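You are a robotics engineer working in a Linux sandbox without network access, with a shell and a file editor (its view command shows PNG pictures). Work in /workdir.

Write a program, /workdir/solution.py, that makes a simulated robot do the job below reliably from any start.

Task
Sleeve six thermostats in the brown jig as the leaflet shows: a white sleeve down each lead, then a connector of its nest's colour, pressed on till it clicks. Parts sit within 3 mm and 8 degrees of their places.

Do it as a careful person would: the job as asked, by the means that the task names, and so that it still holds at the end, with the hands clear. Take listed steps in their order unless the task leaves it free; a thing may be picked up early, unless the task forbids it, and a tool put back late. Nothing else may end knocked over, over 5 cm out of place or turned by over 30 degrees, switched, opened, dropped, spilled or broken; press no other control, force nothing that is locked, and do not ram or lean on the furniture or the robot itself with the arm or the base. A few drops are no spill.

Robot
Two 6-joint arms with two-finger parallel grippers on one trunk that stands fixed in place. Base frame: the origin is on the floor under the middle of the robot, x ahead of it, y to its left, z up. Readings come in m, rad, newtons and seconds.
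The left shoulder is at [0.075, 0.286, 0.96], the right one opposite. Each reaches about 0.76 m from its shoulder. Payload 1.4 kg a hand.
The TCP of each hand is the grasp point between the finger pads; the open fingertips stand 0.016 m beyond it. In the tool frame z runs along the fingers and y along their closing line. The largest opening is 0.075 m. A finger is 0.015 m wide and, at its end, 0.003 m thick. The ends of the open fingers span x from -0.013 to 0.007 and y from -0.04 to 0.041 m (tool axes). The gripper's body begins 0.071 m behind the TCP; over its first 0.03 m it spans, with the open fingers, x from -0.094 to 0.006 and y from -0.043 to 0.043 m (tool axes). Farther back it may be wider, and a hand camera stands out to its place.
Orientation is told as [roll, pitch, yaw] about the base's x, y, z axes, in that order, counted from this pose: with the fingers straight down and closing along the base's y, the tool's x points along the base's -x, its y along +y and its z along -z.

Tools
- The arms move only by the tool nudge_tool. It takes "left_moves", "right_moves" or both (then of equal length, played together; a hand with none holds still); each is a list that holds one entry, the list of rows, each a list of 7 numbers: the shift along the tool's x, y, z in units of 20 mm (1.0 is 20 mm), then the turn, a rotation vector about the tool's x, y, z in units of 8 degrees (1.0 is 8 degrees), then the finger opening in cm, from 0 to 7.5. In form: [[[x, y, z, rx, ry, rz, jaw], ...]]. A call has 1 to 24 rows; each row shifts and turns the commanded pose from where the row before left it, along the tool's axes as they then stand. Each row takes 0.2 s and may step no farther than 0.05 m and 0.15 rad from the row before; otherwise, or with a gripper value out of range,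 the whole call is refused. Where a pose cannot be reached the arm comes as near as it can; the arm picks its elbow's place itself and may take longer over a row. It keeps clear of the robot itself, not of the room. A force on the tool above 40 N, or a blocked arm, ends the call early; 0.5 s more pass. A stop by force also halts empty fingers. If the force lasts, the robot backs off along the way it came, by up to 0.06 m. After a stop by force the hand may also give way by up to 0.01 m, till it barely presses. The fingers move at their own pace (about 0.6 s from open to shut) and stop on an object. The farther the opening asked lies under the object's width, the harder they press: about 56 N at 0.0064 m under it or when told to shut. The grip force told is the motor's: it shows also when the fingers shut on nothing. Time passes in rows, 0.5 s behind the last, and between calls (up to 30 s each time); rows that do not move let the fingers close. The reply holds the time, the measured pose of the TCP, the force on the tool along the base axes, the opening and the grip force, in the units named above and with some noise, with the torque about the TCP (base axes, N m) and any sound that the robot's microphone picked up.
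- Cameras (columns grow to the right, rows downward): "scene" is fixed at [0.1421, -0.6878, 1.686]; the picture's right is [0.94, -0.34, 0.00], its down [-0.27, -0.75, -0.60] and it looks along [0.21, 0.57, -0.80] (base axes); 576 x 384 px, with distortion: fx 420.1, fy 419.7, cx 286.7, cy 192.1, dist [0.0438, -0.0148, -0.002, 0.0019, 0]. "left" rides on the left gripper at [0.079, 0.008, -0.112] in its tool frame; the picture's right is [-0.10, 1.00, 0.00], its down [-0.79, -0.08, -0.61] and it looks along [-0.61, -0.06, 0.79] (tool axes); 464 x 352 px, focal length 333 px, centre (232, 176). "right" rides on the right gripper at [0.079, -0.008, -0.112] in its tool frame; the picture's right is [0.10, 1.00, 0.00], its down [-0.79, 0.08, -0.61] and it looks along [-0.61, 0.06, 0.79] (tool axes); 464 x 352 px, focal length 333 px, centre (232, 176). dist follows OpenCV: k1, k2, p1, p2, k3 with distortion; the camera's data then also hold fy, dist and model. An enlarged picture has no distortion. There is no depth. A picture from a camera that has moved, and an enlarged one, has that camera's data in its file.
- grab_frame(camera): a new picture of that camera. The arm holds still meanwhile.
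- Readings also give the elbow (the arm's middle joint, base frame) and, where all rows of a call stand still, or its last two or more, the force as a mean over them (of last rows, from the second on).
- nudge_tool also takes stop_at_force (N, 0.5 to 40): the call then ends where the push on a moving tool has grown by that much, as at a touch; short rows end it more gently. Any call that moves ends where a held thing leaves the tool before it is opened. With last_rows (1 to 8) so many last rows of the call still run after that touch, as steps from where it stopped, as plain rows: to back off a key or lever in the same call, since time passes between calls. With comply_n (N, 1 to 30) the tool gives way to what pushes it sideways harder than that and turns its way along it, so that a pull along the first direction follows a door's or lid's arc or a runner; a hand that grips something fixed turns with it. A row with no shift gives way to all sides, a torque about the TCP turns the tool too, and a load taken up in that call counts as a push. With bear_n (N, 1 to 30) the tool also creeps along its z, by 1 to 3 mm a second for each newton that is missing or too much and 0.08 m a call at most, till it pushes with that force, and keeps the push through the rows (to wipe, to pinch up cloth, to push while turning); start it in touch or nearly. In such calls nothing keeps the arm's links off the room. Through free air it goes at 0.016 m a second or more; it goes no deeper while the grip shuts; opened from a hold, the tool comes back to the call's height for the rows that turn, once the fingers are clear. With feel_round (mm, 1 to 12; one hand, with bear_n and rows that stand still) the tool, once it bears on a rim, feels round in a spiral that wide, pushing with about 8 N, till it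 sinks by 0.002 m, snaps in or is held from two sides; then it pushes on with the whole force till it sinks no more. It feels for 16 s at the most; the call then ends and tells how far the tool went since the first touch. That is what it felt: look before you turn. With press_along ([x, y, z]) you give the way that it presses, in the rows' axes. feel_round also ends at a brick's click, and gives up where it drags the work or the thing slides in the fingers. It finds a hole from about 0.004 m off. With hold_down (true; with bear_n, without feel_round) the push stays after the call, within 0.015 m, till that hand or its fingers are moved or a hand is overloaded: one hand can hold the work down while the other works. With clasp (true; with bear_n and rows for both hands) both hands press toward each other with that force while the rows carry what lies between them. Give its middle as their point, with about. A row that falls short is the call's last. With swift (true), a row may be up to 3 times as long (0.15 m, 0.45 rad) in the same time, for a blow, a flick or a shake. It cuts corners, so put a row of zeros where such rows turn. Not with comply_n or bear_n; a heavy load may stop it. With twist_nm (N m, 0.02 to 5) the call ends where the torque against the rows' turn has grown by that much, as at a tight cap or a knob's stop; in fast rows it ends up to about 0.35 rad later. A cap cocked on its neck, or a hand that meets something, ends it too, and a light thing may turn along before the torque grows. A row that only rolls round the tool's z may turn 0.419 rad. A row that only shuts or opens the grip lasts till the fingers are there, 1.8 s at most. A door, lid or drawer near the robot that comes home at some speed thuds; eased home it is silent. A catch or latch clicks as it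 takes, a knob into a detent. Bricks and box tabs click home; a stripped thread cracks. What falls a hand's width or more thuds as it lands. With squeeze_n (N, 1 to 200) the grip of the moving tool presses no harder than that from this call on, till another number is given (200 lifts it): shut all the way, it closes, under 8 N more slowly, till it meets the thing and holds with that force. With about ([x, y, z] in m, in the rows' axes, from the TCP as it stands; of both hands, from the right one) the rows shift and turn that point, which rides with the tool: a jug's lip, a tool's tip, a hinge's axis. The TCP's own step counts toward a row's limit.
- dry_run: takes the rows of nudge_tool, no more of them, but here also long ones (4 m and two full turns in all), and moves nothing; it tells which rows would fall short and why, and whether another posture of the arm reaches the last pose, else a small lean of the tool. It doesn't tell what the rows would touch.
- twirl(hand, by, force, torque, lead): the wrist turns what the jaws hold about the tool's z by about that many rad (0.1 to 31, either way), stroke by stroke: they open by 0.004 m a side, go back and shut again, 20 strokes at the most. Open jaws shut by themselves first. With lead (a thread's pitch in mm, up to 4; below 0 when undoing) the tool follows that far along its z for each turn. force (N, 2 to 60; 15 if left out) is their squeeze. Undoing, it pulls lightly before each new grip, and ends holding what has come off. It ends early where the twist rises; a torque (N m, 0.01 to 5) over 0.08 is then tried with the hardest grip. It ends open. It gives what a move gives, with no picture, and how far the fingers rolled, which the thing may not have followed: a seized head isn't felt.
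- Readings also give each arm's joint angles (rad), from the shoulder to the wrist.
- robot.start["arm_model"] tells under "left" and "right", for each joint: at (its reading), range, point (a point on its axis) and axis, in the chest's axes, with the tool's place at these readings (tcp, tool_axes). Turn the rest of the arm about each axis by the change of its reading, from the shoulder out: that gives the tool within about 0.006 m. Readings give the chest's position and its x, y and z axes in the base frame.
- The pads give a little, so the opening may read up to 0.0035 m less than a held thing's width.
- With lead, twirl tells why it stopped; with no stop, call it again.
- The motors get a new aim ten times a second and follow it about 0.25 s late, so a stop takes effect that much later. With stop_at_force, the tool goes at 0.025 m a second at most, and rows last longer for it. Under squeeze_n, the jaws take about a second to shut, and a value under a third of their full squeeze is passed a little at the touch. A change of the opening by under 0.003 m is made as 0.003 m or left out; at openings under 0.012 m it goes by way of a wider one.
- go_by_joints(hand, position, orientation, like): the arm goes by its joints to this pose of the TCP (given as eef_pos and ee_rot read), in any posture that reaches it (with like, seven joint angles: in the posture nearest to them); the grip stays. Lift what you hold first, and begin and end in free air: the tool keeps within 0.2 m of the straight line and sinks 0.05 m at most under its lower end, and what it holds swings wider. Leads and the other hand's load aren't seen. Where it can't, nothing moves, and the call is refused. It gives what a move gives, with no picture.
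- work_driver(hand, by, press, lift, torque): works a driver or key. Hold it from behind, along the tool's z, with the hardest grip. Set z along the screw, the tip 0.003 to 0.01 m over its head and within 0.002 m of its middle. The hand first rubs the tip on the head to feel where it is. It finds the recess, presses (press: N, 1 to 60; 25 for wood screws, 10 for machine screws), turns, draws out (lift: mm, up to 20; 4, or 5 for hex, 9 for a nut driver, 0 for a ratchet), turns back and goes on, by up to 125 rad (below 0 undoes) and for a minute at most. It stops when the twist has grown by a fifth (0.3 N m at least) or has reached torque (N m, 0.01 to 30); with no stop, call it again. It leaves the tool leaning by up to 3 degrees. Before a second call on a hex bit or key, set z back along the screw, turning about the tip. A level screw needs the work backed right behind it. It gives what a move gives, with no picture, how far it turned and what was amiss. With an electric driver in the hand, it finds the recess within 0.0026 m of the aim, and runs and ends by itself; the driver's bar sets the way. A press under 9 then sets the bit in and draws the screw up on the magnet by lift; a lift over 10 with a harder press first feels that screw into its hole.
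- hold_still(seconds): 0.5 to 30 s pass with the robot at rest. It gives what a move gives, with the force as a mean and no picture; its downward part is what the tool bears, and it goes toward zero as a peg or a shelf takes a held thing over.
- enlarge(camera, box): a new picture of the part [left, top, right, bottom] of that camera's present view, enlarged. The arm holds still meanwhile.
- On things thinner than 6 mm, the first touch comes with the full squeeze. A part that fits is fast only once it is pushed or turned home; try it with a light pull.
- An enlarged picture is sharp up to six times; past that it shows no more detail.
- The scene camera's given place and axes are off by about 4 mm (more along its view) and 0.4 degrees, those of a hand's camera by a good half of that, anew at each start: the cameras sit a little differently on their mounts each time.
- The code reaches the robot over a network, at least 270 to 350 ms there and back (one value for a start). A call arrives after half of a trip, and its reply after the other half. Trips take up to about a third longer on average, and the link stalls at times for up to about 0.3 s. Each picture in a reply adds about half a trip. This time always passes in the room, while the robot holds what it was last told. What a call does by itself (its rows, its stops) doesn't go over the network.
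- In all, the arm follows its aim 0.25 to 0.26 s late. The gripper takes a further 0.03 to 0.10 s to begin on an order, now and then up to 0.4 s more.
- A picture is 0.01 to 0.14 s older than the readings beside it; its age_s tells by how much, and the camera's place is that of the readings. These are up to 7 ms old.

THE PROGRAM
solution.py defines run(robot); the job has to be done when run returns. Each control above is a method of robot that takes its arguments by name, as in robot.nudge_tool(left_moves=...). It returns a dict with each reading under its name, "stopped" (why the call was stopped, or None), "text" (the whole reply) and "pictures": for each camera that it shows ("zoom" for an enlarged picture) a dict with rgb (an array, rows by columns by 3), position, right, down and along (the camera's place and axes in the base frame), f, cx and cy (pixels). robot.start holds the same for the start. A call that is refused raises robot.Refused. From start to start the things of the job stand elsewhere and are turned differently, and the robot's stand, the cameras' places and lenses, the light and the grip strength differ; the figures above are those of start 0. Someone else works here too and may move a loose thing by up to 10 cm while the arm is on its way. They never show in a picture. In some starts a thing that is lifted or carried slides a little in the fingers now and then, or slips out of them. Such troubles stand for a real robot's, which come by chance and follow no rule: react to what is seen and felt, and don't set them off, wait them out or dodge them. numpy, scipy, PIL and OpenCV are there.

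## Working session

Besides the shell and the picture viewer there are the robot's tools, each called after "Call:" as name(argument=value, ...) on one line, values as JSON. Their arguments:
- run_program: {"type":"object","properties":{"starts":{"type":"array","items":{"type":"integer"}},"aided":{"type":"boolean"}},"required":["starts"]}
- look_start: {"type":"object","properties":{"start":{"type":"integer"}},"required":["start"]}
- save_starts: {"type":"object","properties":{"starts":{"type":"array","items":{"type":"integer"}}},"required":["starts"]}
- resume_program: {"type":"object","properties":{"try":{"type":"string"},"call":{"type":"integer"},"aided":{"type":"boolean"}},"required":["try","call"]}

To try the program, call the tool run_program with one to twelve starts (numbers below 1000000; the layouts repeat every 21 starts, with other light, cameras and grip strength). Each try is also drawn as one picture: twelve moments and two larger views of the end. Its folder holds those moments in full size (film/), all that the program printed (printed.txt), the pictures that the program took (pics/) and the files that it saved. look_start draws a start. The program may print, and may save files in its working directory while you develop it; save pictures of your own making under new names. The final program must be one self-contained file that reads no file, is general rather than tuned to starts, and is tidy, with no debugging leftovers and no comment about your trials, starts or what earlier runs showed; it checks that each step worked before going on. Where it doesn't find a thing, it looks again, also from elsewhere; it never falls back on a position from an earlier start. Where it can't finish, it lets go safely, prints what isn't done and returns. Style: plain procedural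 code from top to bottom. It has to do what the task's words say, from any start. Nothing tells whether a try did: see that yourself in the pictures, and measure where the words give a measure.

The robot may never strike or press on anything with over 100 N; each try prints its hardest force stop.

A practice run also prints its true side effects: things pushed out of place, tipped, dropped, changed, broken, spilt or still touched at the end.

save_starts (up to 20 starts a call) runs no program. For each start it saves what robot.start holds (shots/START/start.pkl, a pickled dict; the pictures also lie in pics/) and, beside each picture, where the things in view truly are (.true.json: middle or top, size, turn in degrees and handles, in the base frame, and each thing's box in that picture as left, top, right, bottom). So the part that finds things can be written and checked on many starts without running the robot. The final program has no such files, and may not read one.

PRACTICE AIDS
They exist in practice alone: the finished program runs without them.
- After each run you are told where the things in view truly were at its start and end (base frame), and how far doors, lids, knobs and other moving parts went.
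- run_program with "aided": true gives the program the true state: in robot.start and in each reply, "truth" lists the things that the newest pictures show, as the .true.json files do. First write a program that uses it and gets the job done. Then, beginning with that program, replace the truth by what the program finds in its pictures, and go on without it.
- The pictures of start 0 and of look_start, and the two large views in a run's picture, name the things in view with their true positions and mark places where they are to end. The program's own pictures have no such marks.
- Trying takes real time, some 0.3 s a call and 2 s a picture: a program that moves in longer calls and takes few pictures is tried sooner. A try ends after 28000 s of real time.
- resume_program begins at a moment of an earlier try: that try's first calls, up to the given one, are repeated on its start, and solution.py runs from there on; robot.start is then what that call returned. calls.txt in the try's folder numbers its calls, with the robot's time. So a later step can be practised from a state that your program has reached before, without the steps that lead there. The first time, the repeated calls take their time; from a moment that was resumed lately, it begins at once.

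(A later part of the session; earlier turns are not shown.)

```bash
cd /workdir && ls && wc -l src/* && cat build.py && cat ed.py && cat x0.py x1.py
```

```text
a1.py
a2.py
a3.py
a4.py
a5.py
a6.py
b1.py
b2.py
base.py
build.py
c1.py
c2.py
c3.py
c4.py
c5.py
c6.py
c7.py
c8.py
cam.py
core.py
dv.py
e1.py
e2.py
e3.py
e4.py
e5.py
e6.py
e7.py
e8.py
ed.py
feat.npy
kin.py
lg.sh
lib0.py
lr.sh
mk_layouts.py
mont.py
ms.py
pics
runs
sh.py
shots
solution.py
src
start0
t1.py
t2.py
t3.py
t4.py
t5.py
t6.py
t7.py
t8.py
t9.py
x0.py
x1.py
    37 src/00_head.py
    57 src/10_geom.py
    68 src/20_kin.py
   121 src/25_room.py
   226 src/30_move.py
   178 src/40_see.py
   169 src/50_bench.py
   220 src/60_parts.py
   251 src/62_survey.py
   286 src/65_plan.py
   173 src/70_handle.py
   257 src/75_fit.py
    91 src/80_start.py
   180 src/90_job.py
  2314 total
import sys,glob,re
final='final' in sys.argv
extra=[a for a in sys.argv[1:] if a.endswith('.py')]
files=sorted(glob.glob('/workdir/src/*.py'))
txt=''.join(open(f).read() for f in files)
if final: txt=''.join(l for l in txt.splitlines(True) if not l.rstrip().endswith('#dbg'))
open('/workdir/core.py','w').write(txt)
for e in extra: txt+='\n\n'+open(e).read()
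if 'core' not in sys.argv: open('/workdir/solution.py','w').write(txt)
compile(txt,'solution.py','exec')
def sub(f,a,b,n=1):
    f='/workdir/src/'+f;t=open(f).read();assert t.count(a)>=1,(f,a)
    assert n==0 or t.count(a)==1,('ambiguous',f,a)
    open(f,'w').write(t.replace(a,b))
def cut(f,name,new):
    import re
    f='/workdir/src/'+f;t=open(f).read();m=re.search(r'^def '+name+r'\(.*?(?=^\n\n\S|\Z)',t,re.S|re.M);assert m,name
    open(f,'w').write(t[:m.start()]+new.strip('\n')+'\n'+t[m.end():] if new else t[:m.start()]+t[m.end()+2:])
def setup(robot):
    np.set_printoptions(linewidth=250,suppress=True,precision=2)
    world.update(robot=robot,boxes=[((np.zeros(3),np.eye(3)),(-0.15,-0.43,0.78),(0.165,0.43,0.895))],parts=[])
    for side in SIDES: arms[side]=new_arm(side,robot.start)
    take_readings(robot.start)
    for a in arms.values():a['aim']=a['reading']
    v=new_view(robot.start['pictures']['scene'],np.ones(3));world['scene']=v['pose'];world['white']=white_balance(v['rgb'])
    for a in arms.values():
        a['white']=white_balance(robot.start['pictures'][a['side']]['rgb'])
        travel(a,*pose_at(a,[0,-0.1,1.3,0.7,0,0]));calibrate_camera(a)
        park(a)
    v=look(None);x=find_jig(v)
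    world['jig']=level_frame(x,JIG_TOP)
    v=look(None,world['jig'][0],2.5);x,q=fit_level(v,JIG_EDGES,x,JIG_TOP,(8,4,2,2));log('jig',x*1000,q)
    world['jig']=level_frame(x,JIG_TOP);world['colours']=[COLOURS[i] for i in dot_colours(v).argmax(1)]
    v=look(None,placed(world['jig'],(0,-0.2,0)),2);h=find_holder(v)
    world['holder']=level_frame(h,HOLDER_TOP)
    v=look(None,world['holder'][0],4);h,q=fit_level(v,HOLDER_EDGES,h,HOLDER_TOP,(8,4,2,2));world['holder']=level_frame(h,HOLDER_TOP)
    world['boxes']+=[(world['jig'],(-0.032,-0.156,-0.02),(0.024,0.156,0)),(world['holder'],(-0.084,-0.062,-0.02),(0.084,0.062,0.0)),((placed(world['jig'],(0.17,0,-0.014)),world['jig'][1]@turn(np.array([0,0.52,0]))),(0,-0.25,0),(0.3,0.9,0.31))]
    rng=np.random.default_rng(1)
    for a in arms.values():
        n=0
        for k in range(3000):
            R=tool_axes(rng.uniform(-2.5,2.5),rng.uniform(-0.2,0.9));T=placed(world['jig'],(0,rng.uniform(-0.1,0.1),0))
            d=R@a['mount'][1]@unit(np.array([rng.uniform(-0.2,0.2),-0.27,1]));p=T-d*rng.uniform(0.2,0.32)-R@a['mount'][0]
            if joint_room(a,p,R)<0.1 or lowest_point(a,p,R)[0]<0.865 or min(clearance(a,p,R,0.075))[0]<0.02:continue
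            try:travel(a,p,R)
            except Trouble as e:log(e);continue
            v=look(a);ok=locate_camera(v,7*DEG if n==0 else 3*DEG)
            n+=1
            if n==3:break
        park(a)
def dump(name):
    pickle.dump(({k:v for k,v in world.items() if k!='robot'},arms),open(name,'wb'))
class Wrap:
    def __init__(s,robot,start): s.r=robot;s.start=start;s.n=0
    def __getattr__(s,k):
        f=getattr(s.r,k)
        if k=='Refused':return f
        def g(**kw):
            r=f(**kw);s.last=r
            odd=[l[:200] for l in r['text'].splitlines() if not l.startswith(('left_','right_','chest','truth','clock','left j','right j','taken','stops so')) and 'of its own' not in l]
            if odd:log('   TEXT',k,odd)
            return r
        return g
def restore(robot,name,start):
    np.set_printoptions(linewidth=250,suppress=True,precision=2)
    w,a=pickle.load(open(name,'rb'));world.update(w);arms.update(a)
    for q in arms.values():q['parked']=q['parked'] or 0;q['parking']=False
    world['robot']=Wrap(robot,pickle.load(open(start,'rb')));take_readings(robot.start)
def seen(name=''):
    return [t for t in world['robot'].last.get('truth',[]) if name in t['name']]
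def view_pose(a,T,dist,yaw,pitch,up=0.0):
    R=tool_axes(yaw,pitch);d=R@a['mount'][1]@unit(np.array([0,-up,1]));return T-d*dist-R@a['mount'][0],R
def show(name=''):
    log(*['\n   %s %s yaw %s tilt %s z %s'%(t['name'][-12:],t['centre'],t['yaw'],t['tilt'],t['foot_top_z']) for t in seen(name)])

def parts5():
    o=np.array([-0.0045,-0.001,0]);P=[]
    for x,y,yaw in ((0.478,0.196,160),(0.632,0.037,178),(0.585,0.182,124),(0.432,-0.044,-168),(0.692,0.234,-1),(0.402,0.019,-120)):
        P.append(dict(kind='thermostat',colour='yellow',frame=(np.array([x,y,0.74])+o,yawed(yaw*DEG))))
    for h in HOLDER_SLEEVES:P.append(dict(kind='sleeve',frame=(placed(world['holder'],h-16*MM*UP),np.eye(3))))
    for c,p,yaw in (('red',(0.486,-0.074,0.753),-153),('blue',(0.369,-0.328,0.745),162),('yellow',(0.508,-0.117,0.759),48),('blue',(0.503,-0.274,0.745),178),('red',(0.373,-0.223,0.745),-81),('yellow',(0.423,-0.244,0.745),-45)):
        R=yawed(yaw*DEG)@turn(np.array([0,np.pi/2,0]));P.append(dict(kind='connector',colour=c,frame=(np.array(p)+o-0.013*R[:,2],R)))
    world['parts']=P;return P
def say(r,a):
    log(r['stopped'],'tcp',tool_pose(a)[0]*1000,'F',a['force'],'open',a['opening']*1000,r[a['side']+'_gripper_force'],'lag',(a['aim'][0]-a['reading'][0])*1000,[l[:300] for l in r['text'].splitlines() if not l.startswith(('left_','right_','chest','clock','truth','left j','right j','taken')) and 'of its own' not in l])

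def near(name,p,d=0.04):
    T=world['robot'].grab_frame(camera='scene').get('truth',[])
    log(*['%s %s yaw %s tilt %s z %s'%(t['name'][-12:],t['centre'],t['yaw'],t['tilt'],t['foot_top_z']) for t in T if name in t['name'] and norm(flat(np.array(t['centre'])-p))<d])
import sys
def checkpoint(name):
    dump(name+'.pkl');world['robot'].hold_still(seconds=0.5);log('CHECKPOINT',name)
real_run=run
def guarded(robot,f):
    np.set_printoptions(linewidth=250,suppress=True,precision=2)
    out=sys.stdout;sys.stdout=open('log.txt','w')
    try:f()
    except Exception:
        traceback.print_exc(file=sys.stdout);print('EXC',traceback.format_exc().splitlines()[-1],file=out)
    sys.stdout.flush()
    t=open('log.txt').read()
    print('cpu %.0f'%time.process_time(),'nests',[len(in_nest(n)) for n in range(6)],'home',sum(bool(p.get('home')) for p in world['parts']),'troubles',t.count('TROUBLE'),'lost',t.count('LOST'),'aside',t.count('ASIDE'),file=out)
    dump('end.pkl')
def run(robot):
    pickle.dump(robot.start,open('start.pkl','wb'))
    guarded(robot,lambda:real_run(Wrap(robot,robot.start)))
```

```bash
cd /workdir && cat src/00_head.py src/10_geom.py src/20_kin.py src/25_room.py
```

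```text
"""Sleeve six thermostats in the brown jig.

The thermostats go into the nests, then a sleeve down each lead, then a connector of the
nest's colour onto each lead. Lengths are in metres. Places are told in a frame that is
tied to the jig as the scene camera sees it; the arms' readings are corrected to that frame.
"""
import pickle, time, traceback #dbg
import cv2
import numpy as np
from scipy import ndimage
from scipy.spatial.transform import Rotation

MM = 0.001
DEG = np.pi / 180
UP = np.array([0.0, 0.0, 1.0])
TOOL_DOWN = np.diag([-1.0, 1.0, -1.0])
SIDES = ("right", "left")
COLOURS = ("red", "yellow", "blue")

TABLE = 0.74
JIG_TOP = TABLE + 14 * MM
NEST_FLOOR = TABLE + 9 * MM
HOLDER_TOP = TABLE + 20 * MM
HOLE_DEPTH = 16 * MM
NEST_Y = (2.5 - np.arange(6)) * 48 * MM
HOLDER_SLEEVES = np.array([(x, y, 0) for x in (22, 66) for y in (42, 0, -42)]) * MM
HOLDER_HOLES = np.array([(x, y, 0) for x in (-24, -66) for y in (42, 0, -42)]) * MM

# What is known of the room and of the two arms; filled in by run.
world = {}
arms = {}


class Trouble(Exception):
    """A step did not work out and may be tried anew."""
def log(*a): #dbg
    print("%6.1f" % world.get("clock", 0), *[np.round(x, 2) if isinstance(x, (float, np.ndarray)) else x for x in a], flush=True) #dbg


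# ---------------------------------------------------------------- geometry

def norm(v):
    return np.linalg.norm(v, axis=-1)


def unit(v):
    return v / np.maximum(norm(v), 1e-12)[..., None]


def dot(a, b):
    return np.sum(a * b, axis=-1)


def flat(v):
    return v * np.array([1.0, 1.0, 0.0])


def turn(vector):
    return Rotation.from_rotvec(vector).as_matrix()


def turn_of(matrix):
    return Rotation.from_matrix(matrix).as_rotvec()


def yawed(angle):
    return turn(np.multiply.outer(angle, UP))


def heading(v):
    return np.arctan2(v[..., 1], v[..., 0])


def wrap(angle):
    return (angle + np.pi) % (2 * np.pi) - np.pi


def tool_axes(yaw, pitch):
    """Tool axes with the fingers leaning by pitch from straight down toward the heading yaw."""
    return yawed(yaw) @ turn(np.multiply.outer(pitch, [0.0, -1.0, 0.0])) @ TOOL_DOWN


def placed(frame, points):
    """Points of a frame (origin, axes) in the coordinates that the frame is told in."""
    return frame[0] + np.asarray(points) @ frame[1].T


def local(frame, points):
    return (np.asarray(points) - frame[0]) @ frame[1]


def jacobian(function, x, step=1e-5):
    value = function(x)
    return value, np.stack([(function(x + e) - value) / step for e in np.eye(len(x)) * step], -1)


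# ---------------------------------------------------------------- kinematics

def new_arm(side, start):
    model = start["arm_model"][side]
    moving = [0, 1, 3, 4, 5, 6]
    chest = np.array(start["chest position"])
    points = np.array(model["point"])[moving] + chest
    axes = unit(np.array(model["axis"])[moving])
    tcp = np.array(model["tcp"]) + chest
    frame = Rotation.from_matrix(np.array(model["tool_axes"]).T).as_matrix()
    wrist = points[4] + axes[4] * dot(points[5] - points[4], axes[4])
    arm = dict(side=side, base=flat(points[0]) + UP * points[1][2], wrist=frame.T @ (wrist - tcp),
               links=(norm(flat(points[1] - points[0])), norm(points[2] - points[1]),
                      norm(points[3] - points[2]), norm(wrist - points[3])),
               jaw=0.075, load=None, errors=np.zeros(len(ERROR_SPREAD)), sightings=[], slack=0.0, parked=0, parking=False,
               shift=np.zeros(3), white=np.ones(3))
    across = np.cross(UP, unit(flat(wrist - arm["base"])))
    senses = np.sign(dot(axes, np.array([UP, across, across, across, np.cross(wrist - points[3], across), frame[:, 2]])))
    limits = (np.array(model["range"])[moving] - np.array(model["at"])[moving][:, None]) * senses[:, None]
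    arm["limits"] = np.sort(limits + posture(arm, tcp, frame)[0][:, None], axis=1)
    camera = start["pictures"][side]
    lens = frame.T @ np.stack([camera["right"], camera["down"], camera["along"]], 1)
    arm["mount"] = (local((tcp, frame), camera["position"]), Rotation.from_matrix(lens).as_matrix())
    return arm


def posture(arm, p, axes):
    """Joint angles for tool poses, how far each is beyond the arm's length, and where the joints lie."""
    reach, upper, fore, link = arm["links"]
    wrist = p + axes @ arm["wrist"]
    out = unit(flat(wrist - arm["base"]))
    across = np.cross(UP, out)
    z = axes[..., 2]
    ahead = unit(z - dot(z, across)[..., None] * across)
    knuckle = wrist - link * ahead
    shoulder = arm["base"] + reach * out
    u, v = dot(knuckle - shoulder, out), (knuckle - shoulder)[..., 2]
    bend = np.arccos(np.clip((u * u + v * v - upper ** 2 - fore ** 2) / (2 * upper * fore), -1, 1))
    lift = np.arctan2(u, v) - np.arctan2(fore * np.sin(bend), upper + fore * np.cos(bend))
    pitch = np.arctan2(dot(ahead, out), ahead[..., 2]) % (2 * np.pi) - lift - bend
    pivot = np.cross(ahead, across)
    roll = np.arctan2(dot(np.cross(axes[..., 0], pivot), z), -dot(pivot, axes[..., 0]))
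    angles = np.stack([heading(out), lift, bend, pitch, np.arcsin(np.clip(dot(z, across), -1, 1)), roll], -1)
    elbow = shoulder + upper * (np.sin(lift)[..., None] * out + np.cos(lift)[..., None] * UP)
    joints = dict(shoulder=shoulder, elbow=elbow, knuckle=knuckle, wrist=wrist, across=across, pivot=pivot)
    return angles, np.hypot(u, v) - upper - fore, joints


def pose_at(arm, angles):
    reach, upper, fore, link = arm["links"]
    swing, lift, bend, pitch, side, roll = angles
    out = np.array([np.cos(swing), np.sin(swing), 0.0])
    across = np.cross(UP, out)
    along = [np.sin(a) * out + np.cos(a) * UP for a in np.cumsum([lift, bend, pitch])]
    z = np.cos(side) * along[2] + np.sin(side) * across
    x = turn(z * roll) @ np.cross(across, along[2])
    axes = np.stack([x, np.cross(z, x), z], 1)
    wrist = arm["base"] + reach * out + upper * along[0] + fore * along[1] + link * along[2]
    return wrist - axes @ arm["wrist"], axes


def joint_room(arm, p, axes):
    """Angle that is left to the nearest joint stop; below zero out of reach."""
    angles, beyond, _ = posture(arm, p, axes)
    room = np.minimum(angles - arm["limits"][:, 0], arm["limits"][:, 1] - angles).min(-1)
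    return np.minimum(room, -beyond * 12)


# ---------------------------------------------------------------- keeping clear

# The robot itself keeps the links of one arm this much farther from the other arm than their size asks.
LINK_MARGIN = 0.03
PARKING_SWINGS = (0.9, 1.6)


def parked_pose(arm, swing):
    return pose_at(arm, [np.sign(arm["base"][1]) * swing, -0.5, 1.9, 1.2, 0, 0])


def finger_balls(opening):
    """Balls (x, y, z, radius) that fill the two fingers, in the tool's frame; ever more amply toward their roots."""
    balls = []
    for z, ample in ((14.5, 1), (11, 1), (6, 1.05), (0, 1.15), (-7, 1.3), (-15, 1.4), (-24, 1.45), (-34, 1.45), (-46, 1.45), (-60, 1.4)):
        thick = 2.7 + 0.23 * (16 - z)
        back = -6 - 1.1 * (16 - z) + 0.7 * thick
        for x in np.linspace(7 - thick / 2, back, int((7 - back) / max(thick, 4.5)) + 2):
            balls += [(x, s * (opening / MM + thick) / 2, z, ample * thick / 2) for s in (-1, 1)]
    return np.array(balls) * MM


def hand_balls(arm):
    balls = [(x, y, -86, 19) for x in (-8, -32, -56, -80) for y in (-32, -11, 11, 32)]
    balls += [(-44, 0, z, 34) for z in (-115, -145, -175)]
    beside = arm["mount"][0][1] / MM
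    balls += [(x, beside, -124, 9) for x in (0, 11, 22, 33, 44, 55, 66)] + [(85, beside, -121, 21)]
    return np.array(balls) * MM


def arm_balls(arm, p, axes):
    """Middles and radii of the balls that fill the hand and the links, for several poses."""
    hand = hand_balls(arm)
    joints = posture(arm, p, axes)[2]
    links = [joints["wrist"] + 0.05 * joints["pivot"], joints["wrist"]]
    links += [joints["knuckle"] + t * (joints["elbow"] - joints["knuckle"]) for t in (0, 0.25, 0.5, 0.75, 1)]
    links += [(joints["elbow"] + joints["shoulder"]) / 2]
    middles = np.concatenate([p[:, None] + hand[:, :3] @ axes.transpose(0, 2, 1), np.stack(links, 1)], 1)
    return middles, np.r_[hand[:, 3], np.array([50, 38, 48, 42, 42, 42, 55, 45]) * MM]


def box_gap(points, frame, low, high):
    inside = local(frame, points)
    out = np.maximum(np.array(low) - inside, inside - np.array(high))
    return norm(np.maximum(out, 0)) + np.minimum(out.max(-1), 0)


def rod_gap(points, a, b, radius):
    t = np.clip((points - a) @ (b - a) / max(dot(b - a, b - a), 1e-12), 0, 1)
    return norm(points - a - t[..., None] * (b - a)) - radius


def room_gap(points, spare=()):
    """Distance from points to the bench and to what stands on it, but for the parts to be spared."""
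    gap = points[..., 2] - TABLE
    for box in world["boxes"]:
        gap = np.minimum(gap, box_gap(points, *box))
    low = points[..., 2] < TABLE + 0.2
    some, least = points[low], gap[low]
    for part in world["parts"]:
        if not part.get("held") and not any(part is other for other in spare):
            if len(some) and norm(flat(some - part["frame"][0])).min() < 0.15:
                for rod in rods_of(part):
                    least = np.minimum(least, rod_gap(some, *rod))
    gap[low] = least
    return gap


def clearance(arm, p, axes, opening, spare=(), alone=False):
    """Free room round the fingers with their load, and round the rest of the arm, for several poses.

    With alone, the other arm is taken to be parked.
    """
    p, axes = np.reshape(p, (-1, 3)), np.reshape(axes, (-1, 3, 3))
    fingers = finger_balls(opening)
    if arm["load"] is not None:
        fingers = np.vstack([fingers, arm["load"]])
    tips = p[:, None] + fingers[:, :3] @ axes.transpose(0, 2, 1)
    middles, radii = arm_balls(arm, p, axes)
    near = (room_gap(tips, spare) - fingers[:, 3]).min(1)
    far = (room_gap(middles, spare) - radii).min(1)
    own = rod_gap(middles[:, :-3], arm["base"] - 0.07 * UP, arm["base"], 0.05) - radii[:-3]
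    shoulder, elbow = (posture(arm, p, axes)[2][name][:, None] for name in ("shoulder", "elbow"))
    for t in (0.3, 0.55, 0.8):
        hand = norm(middles[:, :-8] - shoulder - t * (elbow - shoulder)) - radii[:-8] - 0.04
        far = np.minimum(far, hand.min(1))
    far = np.minimum(far, own.min(1))
    other = other_arm(arm)
    if not alone:
        return near, np.minimum(far, arms_gap(arm, p, axes, opening, other, tool_pose(other)) - 0.01)
    close = norm(flat(p - other["base"])) < 0.45
    if close.any():
        gap = arms_gap(arm, p[close], axes[close], opening, other, parked_pose(other, PARKING_SWINGS[-1]))
        far[close] = np.minimum(far[close], gap - 0.02)
    return near, far


def arms_gap(arm, p, axes, opening, other, other_pose):
    def balls(which, at, turned, jaw):
        middles, radii = arm_balls(which, at, turned)
        fingers = np.array([(x, s * (jaw / MM / 2 + 6), z, r) for s in (-1, 1)
                            for x, z, r in ((0, 4, 14), (-14, -22, 24), (-12, -52, 22), (-46, -46, 24), (-80, -62, 20))]) * MM
        tips = at[:, None] + fingers[:, :3] @ turned.transpose(0, 2, 1)
        radii[-6:] += LINK_MARGIN
        return np.concatenate([middles, tips], 1), np.r_[radii, fingers[:, 3]]

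    mine, my_radii = balls(arm, np.reshape(p, (-1, 3)), np.reshape(axes, (-1, 3, 3)), opening)
    theirs, their_radii = balls(other, other_pose[0][None], other_pose[1][None], other["jaw"])
    return (norm(mine[:, :, None] - theirs[0]) - my_radii[:, None] - their_radii).min((1, 2))


def lowest_point(arm, p, axes):
    p, axes = np.reshape(p, (-1, 3)), np.reshape(axes, (-1, 3, 3))
    balls = np.vstack([finger_balls(arm["jaw"]), hand_balls(arm)] + [arm["load"]] * (arm["load"] is not None))
    return (p[:, None, 2] + axes[:, 2] @ balls[:, :3].T - balls[:, 3]).min(1)


def other_arm(arm):
    return arms["left" if arm["side"] == "right" else "right"]
```

```bash
cd /workdir && cat src/30_move.py src/40_see.py
```

```text
# ---------------------------------------------------------------- moving

# Spread of what makes the true hand differ from its reading: joint offsets, sag of the
# joints under the arm's weight, and the shift and tilt of the arm's foot.
ERROR_SPREAD = np.r_[np.full(6, 1.5 * DEG), np.full(4, 2.0 * DEG), np.full(3, 8 * MM), np.full(2, 0.3 * DEG)]
SWING_PLAY = 0.15 * DEG
CRUISE = TABLE + 0.135


def error_basis(arm, p, axes):
    """Shift and turn of the hand (6 rows) for each kind of error (columns)."""
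    joints = posture(arm, p, axes)[2]
    across = joints["across"]
    hinges = [(UP, arm["base"]), (across, joints["shoulder"]), (across, joints["elbow"]), (across, joints["knuckle"]),
              (joints["pivot"], joints["wrist"]), (axes[:, 2], joints["wrist"])]
    columns = [np.r_[np.cross(axis, p - at), axis] for axis, at in hinges]
    weight = joints["wrist"] + 0.05 * axes[:, 2]
    columns += [columns[i] * dot(np.cross(weight - hinges[i][1], -UP), hinges[i][0]) / lever
                for i, lever in ((1, 0.5), (2, 0.4), (3, 0.2), (4, 0.2))]
    columns += [np.r_[e, 0, 0, 0] for e in np.eye(3)]
    columns += [np.r_[np.cross(e, p - arm["base"]), e] for e in np.eye(3)[:2]]
    return np.array(columns).T


def pose_error(arm, p, axes):
    basis = error_basis(arm, p, axes)
    return basis @ arm["errors"] + basis[:, 0] * arm["slack"]


def follow_swing(arm, p, axes):
    """The arm trails its first motor by the play of the gear."""
    swing = heading(p + axes @ arm["wrist"] - arm["base"])
    arm["slack"] = np.clip(arm["slack"] - wrap(swing - arm.get("swing", swing)), -SWING_PLAY, SWING_PLAY)
    arm["swing"] = swing


def learn_errors(arm, reading, tool, information):
    """Fit the arm's errors to all the times that its camera saw where the hand truly was; the newest counts most."""
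    basis = error_basis(arm, *reading)
    error = np.r_[tool[0] - reading[0], turn_of(tool[1] @ reading[1].T)] - basis[:, 0] * arm["slack"]
    to_camera = np.eye(6)
    to_camera[:3, 3:] = np.cross(np.eye(3), tool[1] @ arm["mount"][0]).T
    doubt = np.linalg.inv(to_camera.T @ information @ to_camera + np.diag(np.repeat([400.0, 4.0], 3)))
    arm["sightings"] = arm["sightings"][-40:] + [(basis, error, doubt)]
    total, pull = np.diag(1 / ERROR_SPREAD ** 2), np.zeros(len(ERROR_SPREAD))
    for age, (basis, error, doubt) in enumerate(reversed(arm["sightings"])):
        weight = np.linalg.inv(doubt + np.diag(np.repeat([0.5 * MM, 0.15 * DEG], 3) ** 2) * (1 + age))
        total, pull = total + basis.T @ weight @ basis, pull + basis.T @ weight @ error
    arm["errors"] = np.linalg.solve(total, pull)


def true_pose(arm, reading):
    error = pose_error(arm, *reading)
    return reading[0] + error[:3], turn(error[3:]) @ reading[1]


def reading_for(arm, p, axes):
    error = pose_error(arm, p, axes)
    error = pose_error(arm, p - error[:3], turn(-error[3:]) @ axes)
    return p - error[:3], turn(-error[3:]) @ axes


def tool_pose(arm):
    return true_pose(arm, arm["reading"])


def take_readings(reply):
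    world["clock"] = reply["clock"]
    for side, arm in arms.items():
        arm["reading"] = (np.array(reply[side + "_eef_pos"]),
                          Rotation.from_euler("xyz", reply[side + "_ee_rot"]).as_matrix() @ TOOL_DOWN)
        follow_swing(arm, *arm["reading"])
        arm["opening"] = reply[side + "_opening"]
        arm["force"] = np.array(reply[side + "_contact_force"])


def play(arm, poses, rest=0, **options):
    """Send the commanded pose through these poses, told as readings. Returns the last reply."""
    rows = []
    for p, axes in poses:
        at, frame = arm["aim"]
        rows.append([*local(arm["aim"], p) / 0.02, *turn_of(frame.T @ axes) / (8 * DEG), arm["jaw"] * 100])
        arm["aim"] = (p, axes)
    for p, axes in poses[:-2]:
        follow_swing(arm, p, axes)
    rows += [[0, 0, 0, 0, 0, 0, arm["jaw"] * 100]] * rest
    for first in range(0, len(rows), 24):
        moves = {arm["side"] + "_moves": [np.array(rows[first:first + 24], float).tolist()]}
        reply = world["robot"].nudge_tool(**moves, **options)
        take_readings(reply)
        if reply["stopped"]:
            log("STOPPED", arm["side"], reply["stopped"], arm["force"]) #dbg
            arm["aim"] = arm["reading"]
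            break
    if arm["load"] is not None and arm["jaw"] == 0 and arm["opening"] < 0.5 * arm["width"]:
        raise Trouble("a part slipped out of the %s hand" % arm["side"])
    return reply


def straight(start, goal, pace=0.03, swing=0.12):
    spin = turn_of(goal[1] @ start[1].T)
    count = int(max(norm(goal[0] - start[0]) / pace, norm(spin) / swing)) + 1
    return [(start[0] + t * (goal[0] - start[0]), turn(t * spin) @ start[1]) for t in np.arange(1, count + 1) / count]


def by_joints(arm, start, goal):
    first, last = posture(arm, *start)[0], posture(arm, *goal)[0]
    count = 2
    while True:
        poses = [pose_at(arm, first + t * (last - first)) for t in np.linspace(0, 1, count + 1)]
        excess = max(max(norm(b[0] - a[0]) / 0.04, norm(turn_of(b[1] @ a[1].T)) / 0.14) for a, b in zip(poses, poses[1:]))
        if excess <= 1:
            return poses[1:]
        count = int(count * excess) + 1


def stacked(poses):
    return np.array([pose[0] for pose in poses]), np.array([pose[1] for pose in poses])


def raised(arm, pose, height):
    """A pose above this one with all of the hand above the height, drawn in and leant as the joints need."""
    p, axes = pose
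    out = unit(flat(p - arm["base"]))
    choices = [(pull, lean) for pull in np.arange(0, 0.21, 0.02) for lean in np.arange(-30, 41, 10) * DEG]
    choices.sort(key=lambda c: c[0] + 0.1 * abs(c[1]))
    turned = turn(np.array([lean * np.cross(out, UP) for _, lean in choices])) @ axes
    points = np.array([p - pull * out for pull, _ in choices])
    points[:, 2] += np.maximum(height - lowest_point(arm, points, turned), 0)
    good = np.flatnonzero(joint_room(arm, points, turned) > min(0.06, joint_room(arm, p, axes) - 0.001))
    return (points[good[0]], turned[good[0]]) if len(good) else None


def way_is_free(arm, start, poses, spare):
    """The way must keep its distance; it may be as close to things as its two ends are."""
    p, axes = stacked([start] + poses)
    p, axes = np.vstack([p, (p[1:] + p[:-1]) / 2]), np.vstack([axes, axes[1:]])
    ends = [0, len(poses)]
    room = joint_room(arm, p, axes)
    if room.min() < min(0.02, room[ends].min() - 0.001):
        return False
    near, far = clearance(arm, p, axes, arm["jaw"], spare)
    return near.min() > min(0.006, near[ends].min() - 0.001) and far.min() > min(0.01, far[ends].min() - 0.001)


def find_way(arm, start, goal, spare):
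    """The legs of a free way, each a list of poses; None if there is no such way."""
    if norm(goal[0] - start[0]) < 0.07 and norm(turn_of(goal[1] @ start[1].T)) < 0.5:
        if way_is_free(arm, start, straight(start, goal, 0.01), spare):
            return [straight(start, goal)]
    swings = [posture(arm, *pose)[0][0] for pose in (start, goal)]
    tucked = [[], [pose_at(arm, [np.mean(swings), 0.1, 1.5, 1.0, 0, 0])],
              [pose_at(arm, [swing, -0.4, 1.8, 1.0, 0, 0]) for swing in swings]]
    for between in tucked:
        for height in (CRUISE, CRUISE + 0.04, CRUISE + 0.1):
            above = [raised(arm, pose, height) for pose in (start, goal)]
            if above[0] is None or above[1] is None:
                continue
            stops = [above[0]] + between + [above[1]]
            middle = sum((by_joints(arm, a, b) for a, b in zip(stops, stops[1:])), [])
            legs = [straight(start, above[0], 0.02) + [above[0]] + middle, straight(above[1], goal, 0.02)]
            if lowest_point(arm, *stacked(middle)).min() > CRUISE - 0.012 and way_is_free(arm, start, sum(legs, []), spare):
                return legs if norm(above[1][0] - goal[0]) > 5 * MM else legs[:1]
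    return None


def follow(arm, poses, within):
    """Go through poses and come to rest near the last one."""
    for _ in range(4):
        arm["aim"] = arm["reading"]
        readings = [arm["aim"]]
        for pose in poses:
            readings += straight(readings[-1], reading_for(arm, *pose), 0.048, 0.148)
        if play(arm, readings[1:-1] + straight(readings[-2], readings[-1], 0.008, 0.05), 1)["stopped"]:
            raise Trouble("the %s arm was stopped on its way" % arm["side"])
        here, poses = tool_pose(arm), poses[-1:]
        if norm(poses[0][0] - here[0]) < within and norm(turn_of(poses[0][1] @ here[1].T)) < 2 * DEG:
            return
    log("off goal", arm["side"], (poses[0][0] - here[0]) / MM, turn_of(poses[0][1] @ here[1].T) / DEG) #dbg
    if norm(poses[0][0] - here[0]) > 2 * within:
        raise Trouble("the %s arm did not get to its goal" % arm["side"])


def travel(arm, p, axes, spare=()):
    """Take the hand to a pose through free air, over the top of the things on the bench."""
    other = other_arm(arm)
    may_yield = not arm["parking"] and other["load"] is None
    for swing in [None] + [swing for swing in PARKING_SWINGS if may_yield and swing > other["parked"]]:
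        if swing:
            park(other, swing)
        wanted = 0.03 if may_yield and other["parked"] < PARKING_SWINGS[-1] else 0.012
        if arms_gap(arm, p, axes, arm["jaw"], other, tool_pose(other))[0] > wanted:
            legs = find_way(arm, tool_pose(arm), (p, axes), spare)
            if legs:
                arm["parked"] = 0
                for leg in legs:
                    follow(arm, leg, 4 * MM if len(legs) > 1 else 10 * MM)
                return
    raise Trouble("no free way for the %s arm" % arm["side"])


def park(arm, swing=PARKING_SWINGS[0]):
    """Fold the arm up to its own side, out of the way of the other one and of the scene camera."""
    if arm["parked"] == swing:
        return
    arm["parking"] = True
    try:
        travel(arm, *parked_pose(arm, swing))
    finally:
        arm["parking"] = False
    arm["parked"] = swing


def step(arm, shift=np.zeros(3), spin=np.zeros(3), about=None, pace=0.01, rest=0, **options):
    """Shift the commanded pose, and turn it about a point."""
    p, axes = arm["aim"]
    lever = np.zeros(3) if about is None else tool_pose(arm)[0] - about
    goal = (p + shift + turn(spin) @ lever - lever, turn(spin) @ axes)
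    return play(arm, straight(arm["aim"], goal, pace), rest, **options)


def set_jaw(arm, opening, **options):
    arm["jaw"] = opening
    return play(arm, [], 1, **options)


# ---------------------------------------------------------------- pictures

def project(view, points):
    inside = local(view["pose"], points)
    return view["centre"] + view["f"] * inside[..., :2] / np.maximum(inside[..., 2:], 1e-3)


def rays(view, pixels):
    slope = (np.asarray(pixels, float) - view["centre"]) / view["f"]
    return unit(np.concatenate([slope, np.ones_like(slope[..., :1])], -1) @ view["pose"][1].T)


def on_level(view, pixels, height):
    ray = rays(view, pixels)
    return view["pose"][0] + ray * (height - view["pose"][0][2]) / np.minimum(ray[..., 2:], -1e-6)


def pixels_per_metre(view, point):
    return view["f"] / local(view["pose"], point)[..., 2]


def in_picture(view, pixels, margin=2):
    size = np.array(view["rgb"].shape[1::-1])
    return np.all((pixels >= margin) & (pixels <= size - 1 - margin), -1)


def sample(image, pixels, outside=0.0):
    shape = pixels.shape[:-1]
    count = int(np.prod(shape))
    padded = np.zeros((-(-count // 1000) * 1000, 2), np.float32)
    padded[:count] = np.clip(pixels.reshape(-1, 2), -9, 9999)
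    values = cv2.remap(image, padded.reshape(-1, 1000, 2), None, cv2.INTER_LINEAR, borderValue=(outside,) * 3)
    return values.reshape((-1,) + image.shape[2:])[:count].reshape(shape + image.shape[2:])


def ramp(x, low, high):
    return np.clip((x - low) / (high - low), 0, 1)


def new_view(picture, white, pose=None):
    """A picture with its camera, and how much each pixel has of the colours that matter."""
    rgb = picture["rgb"].astype(np.float32) * white.astype(np.float32)
    logs = np.log(cv2.GaussianBlur(rgb, (0, 0), 0.6) + 8)
    warm, cold = logs[..., 0] - logs[..., 1], logs[..., 2] - logs[..., 1]
    lens = np.stack([picture["right"], picture["down"], picture["along"]], 1)
    view = dict(rgb=rgb, grey=rgb.mean(2), warm=warm, cold=cold, f=picture["f"], arm=None,
                centre=np.array([picture["cx"], picture["cy"]]) - 0.5,
                pose=pose or (np.array(picture["position"]), Rotation.from_matrix(lens).as_matrix()),
                red=ramp(warm + cold, 0.35, 0.7), blue=ramp(cold - warm, 0.35, 0.7),
                yellow=ramp(-cold - 1.5 * warm, 0.1, 0.35), free=np.ones(rgb.shape[:2], np.float32))
    view["brown"] = ramp(warm, 0.14, 0.3) * (1 - view["red"]) * (1 - view["yellow"])
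    return view


def camera_pose(arm, tool):
    return placed(tool, arm["mount"][0] + arm["shift"]), tool[1] @ arm["mount"][1]


def tool_of(arm, camera, shift):
    axes = camera[1] @ arm["mount"][1].T
    return camera[0] - axes @ (arm["mount"][0] + shift), axes


def finger_outlines(opening):
    corners = [(7, 16, 3), (-6, 16, 3), (7, -12, 7), (-34, -12, 7), (7, -55, 25), (-95, -50, 25)]
    for sign in (-1, 1):
        for rows in (corners[:4], corners[2:]):
            yield np.array([(x, sign * (opening / MM / 2 + y), z) for x, z, thick in rows for y in (0, thick)]) * MM
    yield np.array([(x, y, z) for x in (7, -95) for y in (-65, 65) for z in (-60, -80)]) * MM


def blank_out(weights, view, points, nearest=0.02):
    if local(view["pose"], points)[:, 2].min() > nearest:
        hull = cv2.convexHull(np.clip(project(view, points), -9999, 9999).round().astype(np.int32))
        cv2.fillConvexPoly(weights, hull, 0.0)


def hand_view(arm, picture):
    view = new_view(picture, arm["white"])
    view["reading"] = tool_of(arm, view["pose"], np.zeros(3))
    tool = true_pose(arm, view["reading"])
    view["pose"], view["arm"] = camera_pose(arm, tool), arm
    for outline in finger_outlines(arm["opening"]):
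        blank_out(view["free"], view, placed(tool, outline), -1)
    view["free"] = cv2.erode(view["free"], np.ones((2 * int(view["f"] / 200) + 1,) * 2, np.uint8))
    return view


def camera_of(arm):
    """A hand's camera as it stands now, or the scene camera if arm is None."""
    whole = world["robot"].start["pictures"][arm["side"] if arm else "scene"]
    pose = camera_pose(arm, tool_pose(arm)) if arm else world["scene"]
    return dict(pose=pose, f=whole["f"], centre=np.array([whole["cx"], whole["cy"]]), rgb=whole["rgb"])


def look(arm, point=None, zoom=1.0):
    """A picture from a hand's camera, or from the scene camera if arm is None, enlarged about a point."""
    name = arm["side"] if arm else "scene"
    size = np.array(camera_of(arm)["rgb"].shape[1::-1])
    middle = size / 2 if point is None else project(camera_of(arm), point)
    span = np.round(size / zoom)
    corner = np.clip(np.round(middle - span / 2), 0, size - span)
    if arm and zoom == 1:
        picture = world["robot"].grab_frame(camera=name)["pictures"][name]
    else:
        picture = world["robot"].enlarge(camera=name, box=[int(x) for x in (*corner, *(corner + span))])["pictures"]["zoom"]
    view = hand_view(arm, picture) if arm else new_view(picture, world["white"], world["scene"])
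    keep(view, picture) #dbg
    return view


def look_closely(arm, point, width):
    """A picture that is enlarged so as to show about this width round a point."""
    camera = camera_of(arm)
    return look(arm, point, np.clip(camera["rgb"].shape[1] / (pixels_per_metre(camera, point) * width), 1, 6))
def keep(view, picture): #dbg
    world["shots"] = view["n"] = world.get("shots", 0) + 1 #dbg
    arm = view["arm"] #dbg
    pickle.dump(dict(picture=picture, pose=view["pose"], reading=view.get("reading"), clock=world.get("clock"), arm=arm and {k: v for k, v in arm.items() if k != "sightings"}, world={k: v for k, v in world.items() if k != "robot"}), open("v%03d.pkl" % view["n"], "wb")) #dbg


def white_balance(rgb):
    """Gains that make the bench grey; it fills most of a picture of the work."""
    pixels = rgb.reshape(-1, 3).astype(float) + 8
    cast = np.median(np.log(pixels / pixels[:, 1:2]), axis=0)
    return np.exp(-cast)


def fit_edges(view, outline, x, spread, reaches, image=None):
    """Fit the numbers x so that the outline comes to lie on edges of the picture.

    outline(x) gives pixels (n, 2, 2): points and their neighbours along the edge. spread is how far x
    may be off, reaches how far (pixels) an edge is sought in each round. Returns x, its information
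    matrix, and for each point how far it lies from its edge (inf with no edge, nan if out of sight).
    """
    image = cv2.GaussianBlur(view["rgb"] if image is None else image, (0, 0), 0.7)
    image = image.reshape(image.shape[:2] + (-1,))
    first, prior = np.array(x, float), np.diag(1 / np.square(spread))
    x = first.copy()
    for reach in reaches:
        pixels = outline(x)
        along = unit(pixels[:, 1] - pixels[:, 0])
        normal = np.stack([-along[:, 1], along[:, 0]], 1)
        offsets = np.arange(-reach - 1, reach + 1.01, 0.25)
        line = pixels[:, :1] + normal[:, None] * offsets[:, None]
        profile = np.mean([sample(image, line + t * along[:, None]) for t in (-1, 0, 1)], 0).reshape(len(line), len(offsets), -1)
        slope = norm(profile[:, 8:] - profile[:, :-8]) * (1 - 0.3 * (offsets[4:-4] / reach) ** 2)
        best = slope.argmax(1)
        found, strength = offsets[4:-4][best], slope.max(1)
        seen = (sample(view["free"], pixels[:, 0] + normal * found[:, None]) > 0.99) & in_picture(view, pixels[:, 0], 4)
        usable = seen * ramp(strength, 5, 20) * (best > 0) * (best < slope.shape[1] - 1)
        slopes = jacobian(lambda y: dot(outline(y)[:, 0], normal), x)[1]
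        change = np.zeros(len(x))
        for width in np.geomspace(reach, max(reach / 4, 0.5), 6):
            weights = usable / (1 + ((found - slopes @ change) / width) ** 2) ** 2 / (1 + width) ** 2
            information = (slopes.T * weights) @ slopes
            change = np.linalg.solve(information + prior, slopes.T @ (weights * found) + prior @ (first - x))
        x = x + change
    miss = np.where(usable > 0.2, abs(found - slopes @ change), np.inf)
    return x, information, np.where(seen, miss, np.nan)


def edge_line(a, b, count):
    points = np.array(a) + np.linspace(0.1, 0.9, count)[:, None] * (np.array(b) - np.array(a))
    return np.stack([points, points + 0.1 * MM * unit(np.array(b) - np.array(a))], 1)


def edge_box(x, y, z, counts):
    """Edges of a level rectangle; counts are the points on a side along x and on one along y."""
    lines = [edge_line((x[0], at, z), (x[1], at, z), counts[0]) for at in y]
    return np.vstack(lines + [edge_line((at, y[0], z), (at, y[1], z), counts[1]) for at in x])


def edge_ring(middle, radius, count):
    angles = np.arange(count)[:, None] * 2 * np.pi / count + np.array([0, 0.02])
    return np.array(middle) + radius * np.stack([np.cos(angles), np.sin(angles), 0 * angles], -1)
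```

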